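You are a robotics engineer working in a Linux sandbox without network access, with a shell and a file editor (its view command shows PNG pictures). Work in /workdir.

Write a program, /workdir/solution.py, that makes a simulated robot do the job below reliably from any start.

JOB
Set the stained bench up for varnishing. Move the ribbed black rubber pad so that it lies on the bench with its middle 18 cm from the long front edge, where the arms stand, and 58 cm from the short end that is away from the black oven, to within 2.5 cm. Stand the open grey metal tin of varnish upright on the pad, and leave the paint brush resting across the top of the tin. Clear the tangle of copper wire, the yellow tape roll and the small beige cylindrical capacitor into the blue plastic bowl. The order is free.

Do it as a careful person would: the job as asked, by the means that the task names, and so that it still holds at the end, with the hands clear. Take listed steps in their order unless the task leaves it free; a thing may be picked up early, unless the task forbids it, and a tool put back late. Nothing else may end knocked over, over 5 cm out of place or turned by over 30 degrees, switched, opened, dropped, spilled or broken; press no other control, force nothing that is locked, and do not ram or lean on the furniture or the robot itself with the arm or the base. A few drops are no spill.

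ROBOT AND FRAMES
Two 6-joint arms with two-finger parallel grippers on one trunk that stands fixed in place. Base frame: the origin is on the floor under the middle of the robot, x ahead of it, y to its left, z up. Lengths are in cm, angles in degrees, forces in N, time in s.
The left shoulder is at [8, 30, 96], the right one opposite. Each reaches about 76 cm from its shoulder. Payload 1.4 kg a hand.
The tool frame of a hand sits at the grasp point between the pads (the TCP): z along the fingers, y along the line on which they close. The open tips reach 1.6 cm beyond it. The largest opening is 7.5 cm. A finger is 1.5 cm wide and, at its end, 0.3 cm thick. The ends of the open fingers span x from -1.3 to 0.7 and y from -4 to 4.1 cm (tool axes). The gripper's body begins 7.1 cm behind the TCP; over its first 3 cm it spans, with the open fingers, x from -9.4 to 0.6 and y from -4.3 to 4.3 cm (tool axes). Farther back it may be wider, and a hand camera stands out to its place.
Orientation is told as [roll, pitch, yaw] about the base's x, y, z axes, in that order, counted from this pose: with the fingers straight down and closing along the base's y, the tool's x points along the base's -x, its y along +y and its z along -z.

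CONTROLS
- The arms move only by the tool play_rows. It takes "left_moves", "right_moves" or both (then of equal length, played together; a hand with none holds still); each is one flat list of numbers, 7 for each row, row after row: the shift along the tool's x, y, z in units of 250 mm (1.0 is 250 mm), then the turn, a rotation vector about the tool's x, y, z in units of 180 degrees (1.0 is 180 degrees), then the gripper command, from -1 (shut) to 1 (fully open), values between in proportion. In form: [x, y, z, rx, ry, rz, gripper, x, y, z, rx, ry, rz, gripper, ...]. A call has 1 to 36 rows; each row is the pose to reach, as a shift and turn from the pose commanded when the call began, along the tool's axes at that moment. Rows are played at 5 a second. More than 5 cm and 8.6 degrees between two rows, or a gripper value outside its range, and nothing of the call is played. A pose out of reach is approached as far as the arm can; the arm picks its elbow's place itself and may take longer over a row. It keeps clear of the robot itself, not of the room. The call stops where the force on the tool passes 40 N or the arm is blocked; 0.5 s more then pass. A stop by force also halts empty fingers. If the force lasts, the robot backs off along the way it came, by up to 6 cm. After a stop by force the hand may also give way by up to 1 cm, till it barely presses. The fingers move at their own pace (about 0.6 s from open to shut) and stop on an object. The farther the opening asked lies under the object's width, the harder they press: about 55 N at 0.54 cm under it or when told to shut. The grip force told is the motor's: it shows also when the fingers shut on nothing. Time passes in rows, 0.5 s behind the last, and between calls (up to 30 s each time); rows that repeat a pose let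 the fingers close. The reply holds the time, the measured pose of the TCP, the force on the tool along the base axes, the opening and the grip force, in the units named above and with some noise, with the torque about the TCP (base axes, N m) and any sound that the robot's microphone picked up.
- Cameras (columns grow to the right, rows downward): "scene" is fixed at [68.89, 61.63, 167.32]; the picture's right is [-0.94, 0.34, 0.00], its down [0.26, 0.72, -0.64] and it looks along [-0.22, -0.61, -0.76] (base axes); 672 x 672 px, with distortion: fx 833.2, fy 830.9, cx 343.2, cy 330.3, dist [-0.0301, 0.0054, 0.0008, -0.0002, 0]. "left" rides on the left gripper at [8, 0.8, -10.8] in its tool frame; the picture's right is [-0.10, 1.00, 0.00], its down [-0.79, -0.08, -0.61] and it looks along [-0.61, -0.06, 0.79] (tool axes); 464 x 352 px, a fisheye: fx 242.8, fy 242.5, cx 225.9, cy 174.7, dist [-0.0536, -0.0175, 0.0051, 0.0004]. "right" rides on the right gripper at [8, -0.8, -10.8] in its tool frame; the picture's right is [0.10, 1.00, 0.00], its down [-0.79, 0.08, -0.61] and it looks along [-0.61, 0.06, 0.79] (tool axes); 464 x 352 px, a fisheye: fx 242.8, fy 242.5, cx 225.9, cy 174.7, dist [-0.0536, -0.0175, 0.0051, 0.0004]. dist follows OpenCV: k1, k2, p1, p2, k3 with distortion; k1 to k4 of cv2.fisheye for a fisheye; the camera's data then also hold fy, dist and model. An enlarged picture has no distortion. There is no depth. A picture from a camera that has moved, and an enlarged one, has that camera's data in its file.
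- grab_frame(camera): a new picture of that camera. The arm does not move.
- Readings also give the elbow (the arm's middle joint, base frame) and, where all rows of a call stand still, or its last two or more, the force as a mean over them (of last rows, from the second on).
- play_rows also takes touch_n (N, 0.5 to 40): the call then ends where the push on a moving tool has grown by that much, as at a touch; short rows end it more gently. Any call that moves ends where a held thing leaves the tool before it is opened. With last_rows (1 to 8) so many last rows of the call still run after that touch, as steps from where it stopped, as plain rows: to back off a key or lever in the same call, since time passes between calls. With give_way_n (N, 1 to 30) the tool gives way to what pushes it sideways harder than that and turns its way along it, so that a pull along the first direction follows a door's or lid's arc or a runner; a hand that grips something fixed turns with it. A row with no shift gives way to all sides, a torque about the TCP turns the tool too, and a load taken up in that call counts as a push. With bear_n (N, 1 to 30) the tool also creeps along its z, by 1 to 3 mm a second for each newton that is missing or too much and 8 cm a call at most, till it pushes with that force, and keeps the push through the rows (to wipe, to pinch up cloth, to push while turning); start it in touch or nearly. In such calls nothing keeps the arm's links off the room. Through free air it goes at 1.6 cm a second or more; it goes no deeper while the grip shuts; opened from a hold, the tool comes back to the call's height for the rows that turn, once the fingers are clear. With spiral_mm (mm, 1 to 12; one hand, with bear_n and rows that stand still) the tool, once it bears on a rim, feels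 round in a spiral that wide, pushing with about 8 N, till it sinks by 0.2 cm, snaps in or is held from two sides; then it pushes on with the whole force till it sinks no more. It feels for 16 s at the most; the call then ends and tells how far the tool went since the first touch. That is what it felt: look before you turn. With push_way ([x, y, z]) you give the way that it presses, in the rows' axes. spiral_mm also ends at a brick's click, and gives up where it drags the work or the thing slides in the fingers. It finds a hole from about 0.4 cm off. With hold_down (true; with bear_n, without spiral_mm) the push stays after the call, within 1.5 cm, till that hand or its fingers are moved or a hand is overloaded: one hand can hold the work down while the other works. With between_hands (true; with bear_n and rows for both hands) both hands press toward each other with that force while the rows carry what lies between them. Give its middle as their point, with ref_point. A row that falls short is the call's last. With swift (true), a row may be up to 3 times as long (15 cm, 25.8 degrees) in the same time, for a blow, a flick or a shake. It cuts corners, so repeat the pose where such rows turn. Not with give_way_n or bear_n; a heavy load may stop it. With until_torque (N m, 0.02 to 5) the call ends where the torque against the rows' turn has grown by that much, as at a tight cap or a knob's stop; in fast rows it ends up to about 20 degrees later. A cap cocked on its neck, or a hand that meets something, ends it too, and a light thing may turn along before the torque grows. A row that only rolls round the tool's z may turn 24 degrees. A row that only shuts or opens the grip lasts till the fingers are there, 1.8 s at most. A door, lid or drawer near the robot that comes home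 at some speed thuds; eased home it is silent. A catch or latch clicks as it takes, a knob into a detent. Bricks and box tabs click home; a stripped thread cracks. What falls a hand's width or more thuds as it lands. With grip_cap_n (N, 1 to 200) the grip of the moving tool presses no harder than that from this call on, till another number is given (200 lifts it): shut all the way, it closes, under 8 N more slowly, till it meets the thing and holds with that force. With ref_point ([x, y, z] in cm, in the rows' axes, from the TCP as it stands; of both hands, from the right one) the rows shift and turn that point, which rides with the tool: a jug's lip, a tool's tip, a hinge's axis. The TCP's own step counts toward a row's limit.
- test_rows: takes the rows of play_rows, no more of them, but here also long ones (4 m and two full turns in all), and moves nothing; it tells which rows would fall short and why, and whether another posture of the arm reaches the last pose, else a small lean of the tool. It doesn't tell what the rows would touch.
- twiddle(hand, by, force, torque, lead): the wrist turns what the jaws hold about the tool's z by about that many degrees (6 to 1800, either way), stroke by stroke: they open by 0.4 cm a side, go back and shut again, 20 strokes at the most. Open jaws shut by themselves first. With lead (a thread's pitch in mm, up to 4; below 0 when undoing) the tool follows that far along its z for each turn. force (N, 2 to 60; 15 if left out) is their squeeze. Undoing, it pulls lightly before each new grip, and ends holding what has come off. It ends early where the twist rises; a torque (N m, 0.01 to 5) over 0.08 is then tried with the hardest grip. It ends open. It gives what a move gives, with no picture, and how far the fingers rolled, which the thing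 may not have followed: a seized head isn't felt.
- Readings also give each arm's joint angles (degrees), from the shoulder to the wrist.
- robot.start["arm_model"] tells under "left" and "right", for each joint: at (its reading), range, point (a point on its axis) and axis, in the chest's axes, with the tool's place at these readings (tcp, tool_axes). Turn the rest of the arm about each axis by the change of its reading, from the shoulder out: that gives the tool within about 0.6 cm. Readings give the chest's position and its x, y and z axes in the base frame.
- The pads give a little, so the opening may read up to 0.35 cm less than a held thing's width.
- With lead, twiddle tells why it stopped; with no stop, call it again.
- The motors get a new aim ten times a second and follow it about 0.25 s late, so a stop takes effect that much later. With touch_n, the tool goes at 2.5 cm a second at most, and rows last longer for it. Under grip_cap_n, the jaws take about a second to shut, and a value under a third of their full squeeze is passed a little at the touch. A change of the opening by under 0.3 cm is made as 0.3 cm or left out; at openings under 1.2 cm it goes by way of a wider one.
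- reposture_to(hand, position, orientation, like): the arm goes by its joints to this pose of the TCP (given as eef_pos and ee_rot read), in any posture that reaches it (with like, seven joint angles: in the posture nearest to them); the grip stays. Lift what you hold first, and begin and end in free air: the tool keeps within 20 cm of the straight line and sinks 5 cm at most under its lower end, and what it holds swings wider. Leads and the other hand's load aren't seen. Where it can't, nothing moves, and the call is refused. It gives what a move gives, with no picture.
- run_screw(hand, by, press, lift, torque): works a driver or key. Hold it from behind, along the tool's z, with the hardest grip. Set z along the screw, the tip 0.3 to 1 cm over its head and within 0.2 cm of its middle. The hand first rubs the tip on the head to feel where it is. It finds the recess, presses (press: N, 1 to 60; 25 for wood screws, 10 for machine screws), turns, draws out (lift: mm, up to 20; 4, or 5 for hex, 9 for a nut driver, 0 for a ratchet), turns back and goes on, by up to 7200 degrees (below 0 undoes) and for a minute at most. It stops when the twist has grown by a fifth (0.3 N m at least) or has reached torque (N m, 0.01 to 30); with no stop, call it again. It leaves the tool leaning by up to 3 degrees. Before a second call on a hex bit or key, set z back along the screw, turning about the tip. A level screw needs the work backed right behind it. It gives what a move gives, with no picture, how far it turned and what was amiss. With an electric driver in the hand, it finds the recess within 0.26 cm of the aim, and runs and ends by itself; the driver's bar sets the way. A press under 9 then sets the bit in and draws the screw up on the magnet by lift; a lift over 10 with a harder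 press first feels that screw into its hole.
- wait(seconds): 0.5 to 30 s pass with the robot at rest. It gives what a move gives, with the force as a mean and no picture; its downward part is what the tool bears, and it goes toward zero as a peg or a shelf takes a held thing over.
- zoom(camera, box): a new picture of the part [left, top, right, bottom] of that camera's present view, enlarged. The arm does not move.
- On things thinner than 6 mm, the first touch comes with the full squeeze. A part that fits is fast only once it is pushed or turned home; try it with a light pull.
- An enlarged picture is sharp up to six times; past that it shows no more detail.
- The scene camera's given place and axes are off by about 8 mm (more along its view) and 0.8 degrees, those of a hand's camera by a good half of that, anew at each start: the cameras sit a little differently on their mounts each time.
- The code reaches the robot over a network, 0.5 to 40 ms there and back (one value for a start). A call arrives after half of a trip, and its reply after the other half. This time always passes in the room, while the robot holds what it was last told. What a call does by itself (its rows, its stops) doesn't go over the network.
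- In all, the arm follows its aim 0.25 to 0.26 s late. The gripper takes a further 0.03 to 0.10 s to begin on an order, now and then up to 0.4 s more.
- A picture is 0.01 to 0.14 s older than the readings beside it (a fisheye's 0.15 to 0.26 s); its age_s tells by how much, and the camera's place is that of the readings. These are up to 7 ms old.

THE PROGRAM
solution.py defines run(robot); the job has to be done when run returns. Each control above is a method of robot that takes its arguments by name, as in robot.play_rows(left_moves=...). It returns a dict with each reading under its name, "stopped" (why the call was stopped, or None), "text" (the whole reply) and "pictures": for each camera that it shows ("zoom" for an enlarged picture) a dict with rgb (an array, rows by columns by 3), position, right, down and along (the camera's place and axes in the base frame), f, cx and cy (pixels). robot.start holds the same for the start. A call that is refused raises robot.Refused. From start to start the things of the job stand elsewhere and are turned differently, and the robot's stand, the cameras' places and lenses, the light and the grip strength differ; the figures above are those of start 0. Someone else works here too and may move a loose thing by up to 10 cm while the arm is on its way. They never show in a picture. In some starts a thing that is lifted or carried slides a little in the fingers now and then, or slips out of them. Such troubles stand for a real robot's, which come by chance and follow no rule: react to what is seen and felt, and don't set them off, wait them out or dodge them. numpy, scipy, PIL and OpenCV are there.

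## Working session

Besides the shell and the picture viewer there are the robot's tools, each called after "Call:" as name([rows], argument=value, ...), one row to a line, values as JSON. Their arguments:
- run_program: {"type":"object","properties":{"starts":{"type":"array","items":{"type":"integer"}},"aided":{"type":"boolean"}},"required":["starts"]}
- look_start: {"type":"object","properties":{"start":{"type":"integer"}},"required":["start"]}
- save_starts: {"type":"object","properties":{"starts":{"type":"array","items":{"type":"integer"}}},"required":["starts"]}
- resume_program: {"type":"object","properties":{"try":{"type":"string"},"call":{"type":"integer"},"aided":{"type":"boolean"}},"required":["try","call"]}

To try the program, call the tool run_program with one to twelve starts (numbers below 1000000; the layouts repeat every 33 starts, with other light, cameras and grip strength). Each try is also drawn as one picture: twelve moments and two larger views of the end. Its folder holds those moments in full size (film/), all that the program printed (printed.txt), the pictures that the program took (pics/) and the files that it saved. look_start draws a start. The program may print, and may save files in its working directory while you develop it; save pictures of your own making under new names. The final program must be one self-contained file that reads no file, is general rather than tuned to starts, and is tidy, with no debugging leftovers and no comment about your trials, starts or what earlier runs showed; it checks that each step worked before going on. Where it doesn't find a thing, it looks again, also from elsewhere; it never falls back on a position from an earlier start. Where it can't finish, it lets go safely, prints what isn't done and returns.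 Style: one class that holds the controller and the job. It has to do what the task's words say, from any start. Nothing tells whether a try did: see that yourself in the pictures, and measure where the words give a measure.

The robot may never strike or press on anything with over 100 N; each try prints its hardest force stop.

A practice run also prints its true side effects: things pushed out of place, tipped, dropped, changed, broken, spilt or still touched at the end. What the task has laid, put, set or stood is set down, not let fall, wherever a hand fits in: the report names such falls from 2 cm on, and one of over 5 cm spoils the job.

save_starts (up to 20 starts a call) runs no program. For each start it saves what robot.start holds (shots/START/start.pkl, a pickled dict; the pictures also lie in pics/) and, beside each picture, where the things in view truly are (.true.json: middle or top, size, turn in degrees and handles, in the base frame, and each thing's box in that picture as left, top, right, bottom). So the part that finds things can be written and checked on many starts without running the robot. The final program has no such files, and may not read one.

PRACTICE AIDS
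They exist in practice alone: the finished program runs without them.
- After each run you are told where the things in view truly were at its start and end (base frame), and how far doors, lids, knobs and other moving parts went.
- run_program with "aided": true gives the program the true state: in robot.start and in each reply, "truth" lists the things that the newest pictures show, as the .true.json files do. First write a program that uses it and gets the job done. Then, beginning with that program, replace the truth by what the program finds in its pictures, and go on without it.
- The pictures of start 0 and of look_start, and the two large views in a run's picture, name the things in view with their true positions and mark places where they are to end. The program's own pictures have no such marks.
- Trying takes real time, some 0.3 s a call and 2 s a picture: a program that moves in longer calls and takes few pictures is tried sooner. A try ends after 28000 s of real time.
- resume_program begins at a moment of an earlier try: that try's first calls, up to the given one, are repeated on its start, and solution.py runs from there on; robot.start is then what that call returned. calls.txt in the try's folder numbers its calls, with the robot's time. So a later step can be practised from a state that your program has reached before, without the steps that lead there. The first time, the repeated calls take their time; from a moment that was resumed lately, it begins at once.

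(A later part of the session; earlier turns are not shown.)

```bash
cd /workdir; sed -n 1,330p src/a_head.py
```

```text
"""Sets the stained bench up for varnishing.

The scene camera's picture of the bench top serves as a map. Every hand picture is matched to that map, which tells
where the hand truly is. Things are found by fitting their outlines to the pictures. Grips, places and routes are
chosen from many candidates by reach and clearance. Lengths are in cm, angles in radians, poses are 4 x 4 matrices.
"""
import contextlib
import functools
import itertools

import cv2
import numpy as np
from scipy.optimize import least_squares
from scipy.spatial.transform import Rotation

TOP = 90.0  # height of the bench top
GOAL_DEPTH, GOAL_ALONG = 18.0, 58.0
BENCH_DEPTH, FREE_LENGTH = 65.0, 94.5  # the free part of the top, from its end to the oven
# Boxes as (middle, half size), from where the plane of the oven's side meets the bench's front edge.
OVEN, OVEN_HANDLE = np.array([(43, 25, 0), (24, 25, 48)]), np.array([(16, 25, 44), (3, 25, 4)])
SCRAP = ("tape", "wad", "capacitor")
SUPPORT = {"tape": "bowl", "wad": "bowl", "capacitor": "bowl", "pad": "bench", "tin": "pad", "brush": "tin"}
LATER = {"tape": 4, "capacitor": 7, "pad": 10}  # the cost of doing a thing before the flattest scrap
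BLOCKED = 1000  # added to the cost of a pose in which the hand comes too near to something
PLAIN, FAINT = 0.15, 0.06  # how far above a sure score a fit is plain, and how far below it will do at a known place
PATIENCE, STEP_LIMIT = 6, 60  # how many setbacks a thing may have, and how many steps the whole job
HOVER, NEAR = 7.0, 3.5  # how far back from a grip the hand stops to look
SLIDE = {"tin": 0.9, "pad": 1.8, "brush": 1.5}  # the least slide in the fingers that a hand's picture shows reliably
DRAW_PRESS, STROKE = 2.7, 4.8  # how far below a thing's top the soft arm is sent to stroke it, and how far along
STROKE_OPENING = 4.2  # the lower finger then stands out nearly as far as the gripper's body
PACE = {"tin": 1.2, "pad": 2.0, "brush": 2.0}  # cm a row
SQUEEZE = {"wad": 14, "tape": 25, "capacitor": 25}  # N; the other things get the full grip
SIDES = {"left": 1, "right": -1}
DEG = np.pi / 180


# ---------------------------------------------------------------------------------------------------------- geometry

def shift(x, y=None, z=None):
    """Translations, from vectors or from their three components."""
    p = np.asarray(x, float) if y is None else np.stack(np.broadcast_arrays(x, y, z), -1)
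    T = np.broadcast_to(np.eye(4), p.shape[:-1] + (4, 4)).copy()
    T[..., :3, 3] = p
    return T


def spin(axis, angle):
    """Rotations about the x (0), y (1) or z (2) axis."""
    T = shift(np.zeros(np.shape(angle) + (3,)))
    i, j = (axis + 1) % 3, (axis + 2) % 3
    T[..., i, i] = T[..., j, j] = np.cos(angle)
    T[..., j, i], T[..., i, j] = np.sin(angle), -np.sin(angle)
    return T


def nudge(T, step):
    """T shifted by step[:3] and turned about its own origin by the rotation vector step[3:], in outer axes."""
    step = np.asarray(step, float)
    turn = Rotation.from_rotvec(step[..., 3:].reshape(-1, 3)).as_matrix().reshape(step.shape[:-1] + (3, 3))
    out = shift(T[..., :3, 3] + step[..., :3])
    out[..., :3, :3] = turn @ T[..., :3, :3]
    return out


def between(A, B):
    """The step that nudges A to B."""
    turn = B[..., :3, :3] @ np.swapaxes(A[..., :3, :3], -1, -2)
    vector = Rotation.from_matrix(turn.reshape(-1, 3, 3)).as_rotvec().reshape(turn.shape[:-1])
    return np.concatenate([B[..., :3, 3] - A[..., :3, 3], vector], -1)


def apply(T, points):
    return points @ np.swapaxes(T[..., :3, :3], -1, -2) + T[..., None, :3, 3]


def norm(v):
    return np.sqrt(np.einsum("...i,...i", v, v))


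def unit(v):
    return v / (norm(v)[..., None] + 1e-9)


def grid(*axes):
    """All combinations of the given values, one per row."""
    return np.stack(np.meshgrid(*axes, indexing="ij"), -1).reshape(-1, len(axes)).astype(float)


def around(point, radius):
    """Points on the bench top and a hand's width above it, round a point."""
    return np.r_[point[:2], TOP] + grid([-radius, 0, radius], [-radius, 0, radius], [0, 9])


def along(corners, spacing):
    """Evenly spread points on a polyline, and its direction at each."""
    corners = np.asarray(corners, float)
    steps = np.diff(corners, axis=0)
    length = np.r_[0, np.cumsum(norm(steps))]
    count = max(1, round(length[-1] / spacing))
    at = (np.arange(count) + 0.5) * length[-1] / count
    i = np.searchsorted(length, at) - 1
    return corners[i] + unit(steps)[i] * (at - length[i])[:, None], unit(steps)[i]


def box_distance(points, middle, half):
    out = np.abs(points - np.float32(middle)) - np.float32(half)
    return norm(np.maximum(out, 0)) + np.minimum(out.max(-1), 0)


def heading(T):
    return np.arctan2(T[1, 0], T[0, 0])


def tilt(T):
    return np.arccos(np.clip(T[..., 2, 2], -1, 1))


inverse = np.linalg.inv
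UP = np.array([0.0, 0.0, 1.0])
CUBE = grid(*[[-1, 0, 1]] * 3)


# ----------------------------------------------------------------------------------------------------------- the arms

UPPER_ARM, FOREARM, WRIST, ELBOW_ZERO = 26.4, 25.23, 7.36, 13.76 * DEG
WRIST_TO_TCP = np.array([4.44, 0, 16.67])
JOINT_LOW = np.array([-145, -88, 2, -88, -88, -118]) * DEG
JOINT_HIGH = np.array([145, 118, 175, 88, 88, 118]) * DEG
FOLDED = np.array([-30, 105, 75]) * DEG  # shoulder, elbow and wrist with the hand high and drawn in
OPEN = 7.5
TRIM_LIMIT = np.repeat([2.5, 6 * DEG], 3)
LINK_RADIUS = 4.0
LINK_POINTS = np.array([(0, 1, 0, 0), (0, 0.75, 0.25, 0), (0, 0.5, 0.5, 0), (0, 0.25, 0.75, 0), (0, 0, 1, 0), (0, 0, 0, 1)])


def arm_base(side):
    return np.array([6.0, 30.0 * SIDES[side], 96.0])


def forward(side, q):
    """The tool's pose at the joint angles q, and the places of shoulder, elbow and both wrist joints."""
    swing, shoulder, elbow, pitch, yaw, roll = np.moveaxis(q, -1, 0)
    lean = np.stack([0 * swing, shoulder, shoulder + elbow - ELBOW_ZERO, shoulder + elbow + pitch], -1)
    links = np.array([0, UPPER_ARM, FOREARM, WRIST])
    out, up = 2 + np.cumsum(links * np.sin(lean), -1), np.cumsum(links * np.cos(lean), -1)
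    places = arm_base(side) + np.stack([out * np.cos(swing)[..., None], out * np.sin(swing)[..., None], up], -1)
    turn = spin(2, swing) @ spin(1, lean[..., 3]) @ spin(0, yaw) @ spin(2, roll)
    return shift(places[..., 3, :]) @ turn @ shift(WRIST_TO_TCP), places


def solve(side, T):
    """The joint angles for a tool pose, and roughly how many cm the arm has to spare there."""
    wrist = T[..., :3, 3] - T[..., :3, :3] @ WRIST_TO_TCP - arm_base(side)
    swing = np.arctan2(wrist[..., 1], wrist[..., 0])
    M = spin(2, -swing) @ T
    lean = (np.arctan2(M[..., 0, 2], M[..., 2, 2]) + np.pi / 4) % (2 * np.pi) - np.pi / 4
    out, up = norm(wrist[..., :2]) - 2 - WRIST * np.sin(lean), wrist[..., 2] - WRIST * np.cos(lean)
    bend = np.arccos(np.clip((out ** 2 + up ** 2 - UPPER_ARM ** 2 - FOREARM ** 2) / (2 * UPPER_ARM * FOREARM), -1, 1))
    shoulder = np.arctan2(out, up) - np.arctan2(FOREARM * np.sin(bend), UPPER_ARM + FOREARM * np.cos(bend))
    q = np.stack([swing, shoulder, bend + ELBOW_ZERO, lean - shoulder - bend - ELBOW_ZERO,
                  -np.arcsin(np.clip(M[..., 1, 2], -1, 1)), np.arctan2(M[..., 1, 0], M[..., 1, 1])], -1)
    joint_room = np.minimum(q - JOINT_LOW, JOINT_HIGH - q).min(-1) / DEG * 0.3
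    return q, np.minimum(joint_room, UPPER_ARM + FOREARM - np.hypot(out, up))


def pointing(turn, lean, roll=0.0):
    """Fingers down, leaning away from the camera about their closing line, which slopes by roll."""
    return spin(2, turn) @ spin(0, roll) @ spin(1, np.pi - np.asarray(lean))


def backed(poses, distance, steep=1):
    """Tool poses drawn back by that distance, between along the fingers and (the more, the steeper) straight up."""
    return shift(distance * unit(steep * UP - poses[..., :3, 2])) @ poses


def hand_parts(opening):
    """Points on both fingers, on the gripper's body and on the camera with its stalk, in tool axes."""
    tip = [(0.6, 0, 1.6), (-0.5, 0, 1.6), (0.6, 0.3, 1.6), (-0.5, 0.3, 1.6)]
    edges = [[(0.6, 0, 1.6), (0.7, 0, -6.5)],
             [(0.6, 0.3, 1.6), (0.7, 0.7, -0.6), (0.7, 2.4, -5.2), (0.7, 2.4, -7)],
             [(-0.5, 0, 1.6), (-2.3, 0, -0.6), (-5.6, 0, -3.8), (-9.4, 0, -5.2)],
             [(-0.5, 0.3, 1.6), (-2.3, 0.7, -0.6), (-4, 2.4, -5.2), (-9.4, 1.6, -5.4)]]
    finger = np.vstack([tip] + [along(edge, 1.2)[0] for edge in edges]) + [0, opening / 2, 0]
    plate = along([(0.7, 4.5, -7), (0.7, -4.5, -7), (-9.7, -4.5, -7), (-9.7, 4.5, -7), (0.7, 4.5, -7)], 1.4)[0]
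    body = np.vstack([plate, grid([-9.7, 0.7], [-4.5, 4.5], [-7, -8.5]), grid([-8, -1.4], [-2.4, 2.4], [-12, -17])])
    stalk = along([(-1, 0, -12.2), (8, 0, -11.8)], 1.5)[0]
    housing = along([(6.8, 0, -11.7), (9.2, 0, -9.9), (11, 0, -12.1), (8.6, 0, -13.9), (6.8, 0, -11.7)], 1.0)[0]
    camera = np.vstack([stalk + [0.4, 0, 0.4]] + [housing + [0, y, 0] for y in (-2.7, 0, 2.7)])
    return finger, finger * [1, -1, 1], body, camera


# --------------------------------------------------------------------------------------------------------- the things

# Colours as ranges of (log brightness, log red/green, log green/blue), relative to the bench's wood.
PAINTS = {
    "wood": ((-0.27, -0.03, -0.04), (0.4, 0.035, 0.03)),
    "blue": ((-2.2, -1.2, -1.0), (-0.4, -0.12, -0.27)),
    "yellow": ((-1.2, -0.08, 0.3), (0.2, 0.05, 1.5)),
    "black": ((-3.0, -0.12, -0.22), (-0.75, 0.01, 0.0)),
    "bristle": ((-3.0, -0.08, -0.18), (-0.6, 0.08, 0.02)),
    "steel": ((-1.0, -0.12, -0.25), (0.6, 0.02, -0.06)),
    "handle": ((-0.7, 0.03, 0.0), (0.15, 0.15, 0.16)),
    "finger": ((-3.0, -0.25, -0.40), (-0.3, 0.0, 0.0)),
    "tin": ((-1.7, -0.07, -0.15), (0.2, 0.06, 0.10)),
    "beige": ((-1.2, -0.04, -0.01), (0.15, 0.05, 0.12)),
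    "shaded beige": ((-1.6, -0.12, -0.12), (0.15, 0.0, 0.1)),
    "copper": ((-1.6, 0.12, 0.0), (0.1, 0.8, 0.5)),
}
PAINT_INDEX = {name: i for i, name in enumerate(PAINTS)}
PAINT_LOW, PAINT_HIGH = np.float32(list(PAINTS.values())).transpose(1, 0, 2)
PAINT_SLACK = np.float32([0.25, 0.05, 0.07])
OUTLINE, CREASE, FACE = 0, 1, 2


def marks(points, tangents, normals, other_normals, paint, kind=OUTLINE):
    """Samples of a model: on an edge between two faces with the given normals, or (FACE) inside its outline."""
    columns = np.broadcast_arrays(points, tangents, normals, other_normals)
    return np.hstack([*columns, np.tile([PAINT_INDEX[paint], kind], (len(points), 1))])


def lathe(profile, facets, paint):
    """Marks of a round body whose side runs through the (radius, height) pairs, from the bottom up."""
    profile = np.array([(0, profile[0][1])] + profile + [(0, profile[-1][1])], float)
    normals = unit(np.diff(profile, axis=0))[:, ::-1] * [1, -1]
    angles, half = np.arange(facets) * 2 * np.pi / facets, np.pi / facets

    def ring(pair, extra=0.0):
        return np.c_[pair[0] * np.cos(angles + extra), pair[0] * np.sin(angles + extra), np.full(facets, pair[1])]

    last = len(profile) - 2
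    rows = [marks(ring(profile[i]), ring((1, 0), np.pi / 2), ring(normals[i - 1]), ring(normals[i]), paint,
                  CREASE if i == last else OUTLINE) for i in range(1, last + 1)]
    for i in range(1, last):
        for point, way in zip(*along(profile[i:i + 2], 2 * half * profile[:, 0].max())):
            rows.append(marks(ring(point), ring(way), ring(normals[i], -half), ring(normals[i], half), paint))
    return np.vstack(rows)


def slab(outline, low, high, paint, spacing=0.9):
    """Marks of a flat body along a part of its outline, which runs anticlockwise."""
    points, ways = along(np.c_[outline, np.zeros(len(outline))], spacing)
    out = np.cross(ways, UP)
    return np.vstack([marks(points + low * UP, ways, -UP, out, paint), marks(points + high * UP, ways, out, UP, paint)])


def faces(points, paint):
    return marks(points, UP, UP, UP, paint, FACE)


def oval(length, width, turn=0.0):
    angles = np.linspace(0, 2 * np.pi, 25)
    return np.c_[length * np.cos(angles), width * np.sin(angles)] @ spin(2, turn)[:2, :2].T / 2


def both_sides(half):
    """An outline from its first half, by mirroring that in the x axis."""
    return half + [(x, -y) for x, y in reversed(half)]


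def finger_marks():
    edge = [(-1.9, 3.75, -0.4), (-1.3, 3.75, 0.45), (-0.4, 3.75, 1.55), (0.55, 3.75, 1.58), (0.6, 3.95, 1.6),
            (0.6, 4.07, 1.4), (0.6, 4.43, -0.6), (0.6, 4.95, -2.0)]
    points, ways = along(edge, 0.15)
    out = unit(points - [0.3, 3.9, 0.2])
    return np.vstack([marks(points * m, ways * m, out * m, np.array([1.0, 0, 0]), "finger", CREASE)
                      for m in ([1, 1, 1], [1, -1, 1])])


def lying(rows, radius, length):
    """The marks of a round body, laid on its side along x."""
    T = shift(-length / 2, 0, radius) @ spin(1, np.pi / 2)
    turned = (rows[:, 3:12].reshape(-1, 3) @ T[:3, :3].T).reshape(-1, 9)
    return np.hstack([apply(T, rows[:, :3]), turned, rows[:, 12:]])


BOWL_SIDE = [(4.1, 0.0), (5.7, 1.5), (6.45, 3.8), (7.4, 7.95)]
BOWL_INSIDE = [(0, 0.4), (3.8, 0.4), (5.3, 1.9), (6.2, 4.0), (7.15, 8.0)]
PAD_HEIGHT, TIN_HEIGHT, TIN_WALL, BRUSH_BALANCE = 1.4, 7.5, 4.35, 2.2
FLAT = {"pad": PAD_HEIGHT, "brush": 1.6, "tape": 1.8, "wad": 1.0}  # the heights of the shapes that a finger can draw
HANDLE = [(2.2, 2.45), (0, 2.0), (-2, 1.15), (-3, 1.0), (-6, 1.4), (-8, 1.55), (-9.5, 1.4), (-10.5, 0.95), (-11, 0.2)]
PAD_OUTLINE = [(-5.85, 0), (-5.85, -2.2), (-5.6, -2.65), (-5.15, -2.85), (5.15, -2.85), (5.6, -2.65), (5.85, -2.2),
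               (5.85, 0)]
TAPE_MARKS = lathe([(1.98, 0), (1.98, 1.75)], 20, "yellow")
CAPACITOR_MARKS = np.vstack([lathe([(1.4, 0), (1.4, 5.35)], 16, "beige"), faces(grid([0], [0], range(1, 5)), "beige")])

# Each shape stands on its own z = 0. Its marks are fitted to pictures; a fit counts from the score "sure" on. "turns"
# is the angle after which it looks the same. Its boxes, drums and shell are what the hand keeps clear of.
SHAPES = {
    "bowl": dict(marks=lathe(BOWL_SIDE, 36, "blue"), turns=0, step=1.2, sure=0.5, shell=np.add(BOWL_INSIDE, [0.1, -0.12])),
    "tin": dict(marks=lathe([(4.47, 0), (4.35, TIN_HEIGHT)], 32, "tin"), turns=0, step=0.7, sure=0.5,
                shell=[(TIN_WALL, 0), (TIN_WALL, TIN_HEIGHT - 0.15)], drums=[(TIN_WALL, 4.0)]),
    "pad": dict(marks=np.vstack([slab(both_sides(PAD_OUTLINE), 0.4, 0.9, "black"), faces(grid([-4, -2, 0, 2, 4], [-1.5, 1.5], [1]), "black")]),
                turns=180, step=1.0, sure=0.55, boxes=[((0, 0, 0.7), (6, 3, 0.7))]),
    "brush": dict(marks=np.vstack([slab(both_sides(HANDLE), 0.55, 1.1, "handle", 1.3),
                                   slab([(2.2, -2.5), (5.8, -2.5)], 0.4, 1.3, "steel"),
                                   slab([(5.8, 2.5), (2.2, 2.5)], 0.4, 1.3, "steel"),
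                                   slab([(5.8, -2.55), (11, -2.55), (11, 2.55), (5.8, 2.55)], 0.3, 1.3, "bristle"),
                                   marks(grid([5.8], range(-2, 3), [1.6]), (0, 1, 0), (-1, 0, 0), UP, "bristle", CREASE),
                                   marks(grid([2.2], range(-2, 3), [1.6]), (0, 1, 0), (-1, 0, 0), UP, "steel", CREASE),
                                   faces(grid([-8, -6, -4, -2, 0], [0], [1]), "handle")]),
                  turns=360, step=1.0, sure=0.48,
                  boxes=[((-6.3, 0, 0.85), (4.7, 1.55, 0.85)), ((4.7, 0, 0.85), (6.3, 2.55, 0.85))]),
    "tape": dict(marks=TAPE_MARKS, turns=0, step=0.5, sure=0.5, drums=[(2.0, 1.8)]),
    "tape on edge": dict(marks=lying(TAPE_MARKS, 2.0, 1.8), turns=180, step=0.5, sure=0.55,
                         boxes=[((0, 0, 2), (0.9, 2, 2))]),
    "capacitor": dict(marks=CAPACITOR_MARKS, turns=0, step=0.4, sure=0.47, drums=[(1.4, 5.5), (0.7, 6.4)]),
    "capacitor lying": dict(marks=lying(CAPACITOR_MARKS, 1.4, 5.35), turns=180, step=0.5, sure=0.58,
                            boxes=[((0, 0, 1.4), (3.2, 1.4, 1.4))]),
    "wad": dict(marks=slab(oval(2.8, 1.9, -18 * DEG), 0.3, 0.8, "copper", 0.35), turns=180, step=0.5, sure=0.35,
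                boxes=[((0, 0, 0.55), (1.6, 1.1, 0.55))]),
    "fingers": dict(marks=finger_marks(), turns=0, step=0.3, sure=0.4),
}
for entry in SHAPES.values():
    entry["marks"] = np.float32(np.random.default_rng(0).permutation(entry["marks"]))
    entry["size"] = norm(entry["marks"][:, :2]).max()
# The shapes that each thing can take, in the order in which the things are looked for.
THINGS = {"bowl": ["bowl"], "tape": ["tape", "tape on edge"], "tin": ["tin"], "pad": ["pad"], "brush": ["brush"],
          "wad": ["wad"], "capacitor": ["capacitor", "capacitor lying"]}


def balance(name):
    """The point of a thing's underside on which it balances, as a pose in its own axes."""
    return shift(BRUSH_BALANCE * (name == "brush"), 0, 0)


@functools.cache
def skin(shape):
    """Points spread over a shape's surface."""
    points = SHAPES[shape]["marks"][:, :3]
    return points[np.unique(np.round(points / (0.2 * SHAPES[shape]["size"] + 0.5)), axis=0, return_index=True)[1]]
```

```bash
cd /workdir; sed -n 285,310p src/c_work.py; echo -------; sed -n 330,653p src/a_head.py
```

```text
            self.move(side, backed(tool, 2), 0.3)
            self.move(side, tool, 0.3, rounds=3)
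        else:
            self.move(side, backed(tool, 1.2, 12), 0.2)
            self.move(side, shift(0, 0, -0.35) @ tool, 0.2, pace=0.4, rounds=3)
        self.check_hold()
        if (self.hand(side) - tool)[2, 3] > (2.5 if on == "bowl" else 0.9):
            self.move(side, backed(tool, site["back"], site["steep"]))
            raise RuntimeError(f"the {name} does not come down")
        self.let_go(on)

    def let_go(self, on):
        side, name, shape, inside = self.held
        pose = self.hand(side) @ inside
        self.held = None
        self.failed = [entry for entry in self.failed if entry[0] != name]
        if on == "bowl":
            points = apply(pose, skin(shape)) - self.things["bowl"][1][:3, 3]
            self.cleared[name] = np.r_[points.mean(0)[:2], min(points[:, 2].max() - 0.6, np.ptp(points[:, 2]) + 1.5)]
        else:
            self.things[name] = shape, self.resting(name, (shift(pose[:3, 3]) @ spin(2, heading(pose)))[None])[0]
        self.set_fingers(side, min(OPEN, self.width(side) + (2.6 if name == "tin" else 1.6)), 3)
        self.back_away(side, 11 if on == "bowl" else HOVER)
        if on != "bowl" and self.find_again(name, [self.hand_look(side)]) is None:
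            raise RuntimeError(f"the {name} is not where it was set down")

-------
    return points[np.unique(np.round(points / (0.2 * SHAPES[shape]["size"] + 0.5)), axis=0, return_index=True)[1]]


def distance_to(shape, T, points):
    """The signed distance of points from a shape at the pose T."""
    shape = SHAPES[shape]
    local = (points - np.float32(T[:3, 3])) @ np.float32(T[:3, :3])
    section = np.stack([norm(local[..., :2]), local[..., 2]], -1)
    found = [box_distance(local, middle, half) for middle, half in shape.get("boxes", [])]
    found += [box_distance(section, (0, high / 2), (radius, high / 2)) for radius, high in shape.get("drums", [])]
    for a, b in itertools.pairwise(np.float32(shape.get("shell", []))):
        part = np.clip((section - a) @ (b - a) / ((b - a) @ (b - a)), 0, 1)
        found.append(norm(section - a - part[..., None] * (b - a)) - 0.15)
    return np.min(found, axis=0)


@functools.cache
def grips(shape):
    """Ways to take a shape. For each: the tool's pose in the shape's axes as the fingers come down, and once the shape
    has turned square to them; the opening to come with; the width held; and a cost."""
    turns = np.arange(0, 360, 10)
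    if shape == "tin":
        turn, lean, wall = grid(turns * DEG, np.arange(0, 75, 3) * DEG, [-1, 1]).T
        deep = np.interp(lean, [30 * DEG, 70 * DEG], [2.2, 1.5])
        middle = shift(0.3 * deep * np.tan(lean), wall * TIN_WALL, 0)
        T = with_tips_at(spin(2, turn) @ middle @ pointing(0, lean) @ shift(-0.1, 0, -1.1), 0.3, TIN_HEIGHT - deep)
        return T, T, 3.6 + 0 * lean, 0.3 + 0 * lean, 0 * lean
    both = np.array([0, 180])
    # Each spot: place along x, turns of the hand, greatest skew, slopes of the closing line, width, tips' height, cost.
    spots = {
        "pad": [(x, both, 12, [0], 6.0, 0.25, 0.04 * x * x) for x in (-4.6, -3, -1.5, 0, 1.5, 3, 4.6)],
        "brush": [(x, both, 22, np.array([-25, 0, 25]) / width, width, 0.25, cost)
                  for x, width, cost in ((3.2, 5.0, 0), (4.8, 5.0, 0.6), (7.5, 5.0, 3), (-3, 2.0, 4), (-8, 3.1, 8))],
        "tape": [(0, turns, 0, [-8, 0, 8], 4.0, 0.25, 0)],
        "tape on edge": [(0, both + 90, 20, [-10, 0, 10], 1.8, 1.5, 0)],
        "capacitor": [(0, turns, 0, [-10, 0, 10], 2.8, tips, cost) for tips, cost in ((2.4, 0), (3.6, 1.5))],
        "capacitor lying": [(0, both, 24, [-20, -10, 0, 10, 20], 2.8, 0.4, 0)],
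        "wad": [(0, both, 21, [0], 2.2, -0.05, 0), (0, both + 90, 21, [0], 3.0, -0.05, 3)],
    }[shape]
    found = []
    for x, ways, most, slopes, width, tips, cost in spots:
        skews = np.unique(np.linspace(-most, most, 7 if shape == "wad" else 5))
        turn, skew, lean, roll = (grid(ways, skews, np.arange(-20, 64, 3), slopes) * DEG).T
        opening = min(OPEN, width + 2.8)
        ahead = shift(-0.1, 0, -0.6 if shape == "wad" else -1.1)
        coming, holding = (with_tips_at(shift(x, 0, 0) @ pointing(angle, lean, roll) @ ahead, opening, tips)
                           for angle in (turn + skew, turn))
        cost = cost + 8 * np.abs(roll) + (30 if shape in ("wad", "pad") else 15) * skew ** 2
        found.append((coming, holding, opening + 0 * lean, width + 0 * lean, cost))
    return tuple(np.concatenate(column) for column in zip(*found))


def with_tips_at(T, opening, height):
    tips = grid([-0.5, 0.6], [-opening / 2, opening / 2], [1.6])
    return shift(0, 0, height - apply(T, tips)[..., 2].min(-1)) @ T


# ----------------------------------------------------------------------------------------------------------- pictures

def make_view(picture):
    """A picture with its lens and its camera's pose."""
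    pose = shift(picture["position"])
    axes = np.array([picture["right"], picture["down"], picture["along"]], float).T
    pose[:3, :3] = Rotation.from_matrix(axes).as_matrix()
    return dict(colours=tones(np.asarray(picture["rgb"])), pose=pose, model=picture.get("model"),
                dist=picture.get("dist"), f=np.array([picture["f"], picture.get("fy", picture["f"])]),
                c=np.array([picture["cx"], picture["cy"]]), cache={})


def lens_matrix(view):
    return np.array([[view["f"][0], 0, view["c"][0]], [0, view["f"][1], view["c"][1]], [0, 0, 1]])


def pieced_together(plain, parts, corner, zoom, size):
    """One enlarged view of a plain picture, from the given corner on, made sharp by enlarged parts of it."""
    view = dict(plain, model=None, dist=None, f=plain["f"] * zoom, c=(plain["c"] - corner) * zoom)
    maps = cv2.initUndistortRectifyMap(lens_matrix(plain), plain["dist"], None, lens_matrix(view), (size, size),
                                       cv2.CV_32FC1)
    colours = view["colours"] = cv2.remap(plain["colours"], *maps, cv2.INTER_LINEAR, borderMode=cv2.BORDER_REPLICATE)
    for part in parts:
        warp = (lens_matrix(view) @ inverse(lens_matrix(part)))[:2]
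        inside = cv2.warpAffine(np.ones_like(part["colours"][..., 0]), warp, (size, size)) > 0.999
        piece = cv2.warpAffine(part["colours"], warp, (size, size))[inside]
        colours[inside] = piece - np.median((piece - colours[inside])[::11], axis=0)
    return view


def lens(view, points):
    """The pixels of points that are given in the camera's axes."""
    k, flat = view["dist"], points[..., :2]
    if view["model"] == "fisheye":
        radius = norm(flat) + 1e-9
        angle = np.minimum(np.arctan2(radius, points[..., 2]), 1.35)
        flat = flat * (angle * np.polyval([*k[::-1], 1], angle ** 2) / radius)[..., None]
    else:
        flat = flat / np.maximum(points[..., 2:], 0.5)
        if view["model"] == "radial":
            square = np.minimum(norm(flat) ** 2, 1.5)[..., None]
            skew = np.array([k[3], k[2]])
            flat = flat * (np.polyval([k[4], k[1], k[0], 1], square) + 2 * (flat @ skew)[..., None]) + skew * square
    return flat * view["f"] + view["c"]


def project(view, points):
    return lens(view, (points - view["pose"][:3, 3]) @ view["pose"][:3, :3])


def rays(view, pixels):
    """The directions of pixels in the camera's axes."""
    undistort = cv2.fisheye.undistortPoints if view["model"] == "fisheye" else cv2.undistortPoints
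    flat = undistort(np.reshape(pixels, (-1, 1, 2)).astype(float), lens_matrix(view), view["dist"])[:, 0]
    return unit(np.c_[flat, np.ones(len(flat))]).reshape(np.shape(pixels)[:-1] + (3,))


def on_bench(pose, directions):
    """Where directions from a camera meet the plane of the bench top."""
    directions = directions @ pose[:3, :3].T
    return pose[:3, 3] + directions * ((TOP - pose[2, 3]) / np.minimum(directions[..., 2:], -1e-3))


def pixel_grid(height, width):
    return np.stack(np.meshgrid(np.arange(width), np.arange(height)), -1).astype(np.float32)


def sample(image, pixels, mode=cv2.INTER_LINEAR):
    """The image's values at any array of pixels; zero outside it."""
    flat = np.float32(pixels).reshape(-1, 2)
    count = len(flat)
    flat = np.concatenate([flat, np.zeros((2048 - count % 2048, 2), np.float32)]).reshape(-1, 2048, 2)
    values = cv2.remap(image, flat, None, mode).reshape((-1,) + image.shape[2:])
    return values[:count].reshape(pixels.shape[:-1] + image.shape[2:])


def blur(image, sigma):
    return cv2.GaussianBlur(image, (0, 0), sigma)


def band_pass(image, valid, fine, coarse):
    valid = valid.astype(np.float32)
    low, high = (blur(image * valid, s) / (blur(valid, s) + 1e-4) for s in (coarse, fine))
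    return (high - low) * valid


def cover(view, points, distance, margin):
    """Notes that the view ends at that distance within margin cm of the hull of the points."""
    local = apply(inverse(view["pose"]), points)
    local = local[local[:, 2] > 0.2 * norm(local)]
    if len(local):
        pixels = lens(view, local[:, None] + margin * unit(CUBE[1::3])).reshape(-1, 2)
        hull = cv2.convexHull(np.clip(pixels, -9999, 9999).astype(np.int32))
        inside = cv2.fillConvexPoly(np.zeros(view["free"].shape, np.uint8), hull, 1) > 0
        view["free"][inside] = np.minimum(view["free"][inside], distance)


def patch_matches(expected, image, valid, reach, half=11):
    """Distinct spots of the expected picture, and where within reach pixels the image shows each of them."""
    usable = cv2.erode(np.pad(valid[half:-half, half:-half], half).astype(np.uint8), np.ones((half + 4,) * 2))
    corners = cv2.goodFeaturesToTrack(expected, 220, 0.002, 10, mask=usable, blockSize=7)
    padded, window = np.pad(image, reach + half), 2 * (reach + half) + 1
    spots, found = [], []
    for x, y in [] if corners is None else corners[:, 0].astype(int):
        patch = expected[y - half:y + half + 1, x - half:x + half + 1]
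        rating = cv2.matchTemplate(padded[y:y + window, x:x + window], patch, cv2.TM_CCOEFF_NORMED)
        _, best, _, (i, j) = cv2.minMaxLoc(rating)
        if best > 0.6 and 0 < i < 2 * reach and 0 < j < 2 * reach:
            before, after = np.array([[rating[j, i - 1], rating[j - 1, i]], [rating[j, i + 1], rating[j + 1, i]]])
            spots.append((x, y))
            found.append((before - after) / (2 * (before + after - 2 * best) - 1e-9) + (x + i - reach, y + j - reach))
    return np.array(spots, int).reshape(-1, 2), np.array(found).reshape(-1, 2)


def pattern(view):
    """The grey picture in which stains and grain show best."""
    return np.log(np.exp(view["colours"] @ np.float32([1, -0.13, -0.07])) + 0.08)


def tones(rgb):
    """Log brightness, log red/green and log green/blue of each pixel."""
    red, green, blue = cv2.split(np.log(rgb.astype(np.float32) + 8))
    return cv2.merge([(red + green + blue) / 3, red - green, green - blue])


def likeness(colours, paint):
    """How well colours suit a paint (given by its index), from 0 to 1."""
    excess = np.maximum(np.maximum(PAINT_LOW[paint] - colours, colours - PAINT_HIGH[paint]), 0) / PAINT_SLACK
    return np.exp(-np.einsum("...i,...i", excess, excess))


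def tangle(view):
    """How much each spot looks like a tangle of copper wire: reddish, with thin light and dark lines."""
    if "tangle" not in view["cache"]:
        light, kernel = view["colours"][..., 0], cv2.getStructuringElement(cv2.MORPH_ELLIPSE, (7, 7))
        bright, dark = (blur(cv2.morphologyEx(light, op, kernel), 3) for op in (cv2.MORPH_TOPHAT, cv2.MORPH_BLACKHAT))
        ridges = np.sqrt(np.maximum(bright * dark, 0))
        reddish = blur(likeness(view["colours"], PAINT_INDEX["copper"]), 2.5)
        view["cache"]["tangle"] = np.clip((ridges - 0.05) / 0.15, 0, 1.3) * np.clip(1.6 * reddish, 0, 1)
    return view["cache"]["tangle"]


def greenish(view):
    """How plainly each spot is greener than the wood."""
    if "greenish" not in view["cache"]:
        view["cache"]["greenish"] = np.clip((blur(view["colours"] @ np.float32([0, -1, 1]), 1.5) - 0.005) / 0.02, 0, 1)
    return view["cache"]["greenish"]


def evidence(shape, poses, view, spread, stride=1):
    """For each pose of a shape: the share of its marks that a view confirms, and the share that it can see."""
    rows = SHAPES[shape]["marks"][::stride]
    points, tangents, normals, others = rows[:, :12].reshape(-1, 4, 3).transpose(1, 0, 2)
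    paint, kind = rows[:, 12].astype(int), rows[:, 13]
    local = np.float32(inverse(view["pose"]) @ poses)
    eye = -np.einsum("nji,nj->ni", local[:, :3, :3], local[:, :3, 3])
    front, other = (eye @ n.T > np.sum(n * points, 1) for n in (normals, others))
    active = (front != other) | (front & (kind == CREASE)) | (kind == FACE)
    i, j = np.nonzero(active)
    sight = points[j] - eye[i]
    distance = norm(sight)
    across = unit(np.cross(tangents[j], sight))
    across *= (np.sign(np.sum(across * normals[j], 1)) * (kind[j] != FACE)
               * np.maximum(spread, 1.2 * distance / np.float32(view["f"][0])))[:, None]
    sight, across = (np.einsum("nij,nj->ni", local[i, :3, :3], v) for v in (sight, across))
    inner, outer = lens(view, sight - across), lens(view, sight + across)
    seen = np.minimum(*(sample(view["free"], p, cv2.INTER_NEAREST) for p in (inner, outer))) > distance
    if shape == "wad":
        value = sample(tangle(view), inner) - sample(tangle(view), outer)
    else:
        inside, outside = sample(view["colours"], inner), sample(view["colours"], outer)
        contrast = norm((inside - outside) * np.float32([1, 2, 2]))
        value = likeness(inside, paint[j]) * np.where(kind[j] == FACE, 0.7, contrast / (contrast + 0.12))
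        if shape in THINGS["capacitor"]:  # it has nearly the wood's colour, but is greener and darker
            lighter = (kind[j] == OUTLINE) & (inside[:, 0] > np.maximum(outside[:, 0], -0.3))
            value *= (0.55 + 0.65 * sample(greenish(view), inner)) * (1 - 0.7 * lighter)
    count = active.sum(1) + 1e-6
    return np.bincount(i, value * seen, len(poses)) / count, np.bincount(i, seen, len(poses)) / count


def score(shape, poses, views, spread, stride=1, needed=0.6):
    """How well the views bear out each pose of a shape. Sharp views count most, and a pose loses where less than the
    needed share of it is in view."""
    if len(poses) > 4000:
        parts = np.array_split(poses, len(poses) // 2000)
        return np.concatenate([score(shape, part, views, spread, stride, needed) for part in parts])
    spread = max(spread, 0.45) if shape == "wad" else spread
    confirmed = seen = best = 0
    for view in views:
        sharpness = view["f"][0] / norm(poses[:, :3, 3] - view["pose"][:3, 3])
        weight = np.minimum(1, sharpness / (20 if shape == "wad" else 12)) ** 2
        share, visible = evidence(shape, poses, view, spread, stride)
        confirmed, seen = confirmed + weight * share, seen + weight * visible
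        best = np.maximum(best, weight * (visible > 0))
    return confirmed / np.maximum(seen, needed * best + 0.05)


def refine(shape, pose, views, scatter, rng, pull=0.0, pivot=None, needed=0.6):
    """The best pose near the given one, and its score. scatter tells how far each of the six freedoms may go; the
    shape turns about its origin, or about the pivot."""
    pivot = shift(pose[:3, 3] if pivot is None else pivot)
    rest = inverse(pivot) @ pose
    scatter = np.array(scatter, float)
    mean, cover = np.zeros(6), np.eye(6)
    reach = min(scatter[:3].max(), 1.5 * SHAPES[shape]["step"])
    for spread in np.maximum(reach * 0.75 ** np.arange(12), 0.1):
        draws = np.vstack([mean, rng.multivariate_normal(mean, cover, 160)])
        rating = score(shape, nudge(pivot, draws * scatter) @ rest, views, spread, 1, needed)
        best = draws[np.argsort(pull * np.sum(draws ** 2, 1) - rating)[:20]]
        cover = 0.7 * (best - mean).T @ (best - mean) / len(best) + 0.15 * cover + 1e-5 * np.eye(6)
        mean = best.mean(0)
    pose = nudge(pivot, mean * scatter) @ rest
    return pose, score(shape, pose[None], views, 0.14, 1, needed)[0]


def scrap_in_bowl(view, bowl):
    """The names of the scrap whose colours a view shows through the mouth of a bowl at that pose."""
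    mouth = grid(*[np.arange(-6.5, 6.6, 0.1)] * 2, [BOWL_INSIDE[-1][1]])
    pixels = project(view, apply(bowl, mouth))
    colours = sample(view["colours"], pixels)
    inside = (norm(mouth[:, :2]) < 6.5) & (sample(view["free"], pixels, cv2.INTER_NEAREST) > 0)
    names = []
    for name, paint, area in (("tape", "yellow", 0.8), ("wad", "copper", 0.3), ("capacitor", "shaded beige", 0.8)):
        spots = np.uint8(inside & (likeness(colours, PAINT_INDEX[paint]) > 0.6)).reshape(131, 131)
        if cv2.morphologyEx(spots, cv2.MORPH_OPEN, np.ones((3, 3) if name == "wad" else (6, 6))).sum() > 100 * area:
            names.append(name)
    return names


def top_outline(view, cell=0.25):
    """A view in the plane of the bench top: its wooden points; some of all its points and whether they are black; the
    border of the wood, with the outward normal and whether that points away from the camera (no side face shows there)."""
    plan = np.stack(np.meshgrid(np.arange(-20, 120, cell), np.arange(-90, 140, cell), [TOP]), -1)[:, :, 0]
    pixels = project(view, plan)
    colours = blur(sample(view["colours"], pixels), 0.8)
    seen = sample(view["free"], pixels, cv2.INTER_NEAREST) > 0
    seen &= view["pose"][2, 3] - TOP > 0.35 * norm(plan - view["pose"][:3, 3])
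    wood = cv2.morphologyEx(np.uint8(seen & (likeness(colours, PAINT_INDEX["wood"]) > 0.5)), cv2.MORPH_OPEN,
                            np.ones((3, 3)))
    contours = sorted(cv2.findContours(wood, cv2.RETR_EXTERNAL, cv2.CHAIN_APPROX_NONE)[0], key=cv2.contourArea)
    contours = [c for c in contours[-3 if "side" in view else -1:] if cv2.contourArea(c) * cell ** 2 > 100]
    wood = cv2.drawContours(0 * wood, contours, -1, 1, cv2.FILLED)
    normals = -unit(np.stack(np.gradient(blur(np.float32(wood), 3))[::-1], -1))
    border = (wood > cv2.erode(wood, np.ones((3, 3)))) & (cv2.erode(np.uint8(seen), np.ones((7, 7))) > 0)
    points, normals = plan[border, :2] + 1.6 * cell * normals[border], normals[border]  # blur eats into the wood
    dark = likeness(colours[seen][::13], PAINT_INDEX["black"]) > 0.5
    behind = np.sum((points - view["pose"][:2, 3]) * normals, 1) > 2
    return plan[wood > 0, :2], plan[seen, :2][::13], dark, points, normals, behind


def straight_edge(points, normals, way, slack):
    """The longest straight line through edge points whose outward normal is within slack of the direction way."""
    best = np.zeros(len(points), bool)
    for angle in way + np.arange(-slack, slack + 1e-6, 0.5 * DEG):
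        normal = np.array([np.cos(angle), np.sin(angle)])
        suits, offsets = normals @ normal > 0.9, points @ normal
        if suits.sum() > best.sum():
            counts, bounds = np.histogram(offsets[suits], np.arange(-200, 200, 0.3))
            near = suits & (np.abs(offsets - bounds[np.argmax(np.convolve(counts, [1, 1, 1], "same"))] - 0.15) < 0.45)
            best = near if near.sum() > best.sum() else best
    return points[best]


def line_normal(points):
    """The normal of the line through the points, on the side of the base's x axis."""
    normal = np.linalg.svd(points - points.mean(0), full_matrices=False)[2][1]
    return normal * np.sign(normal[0])
```

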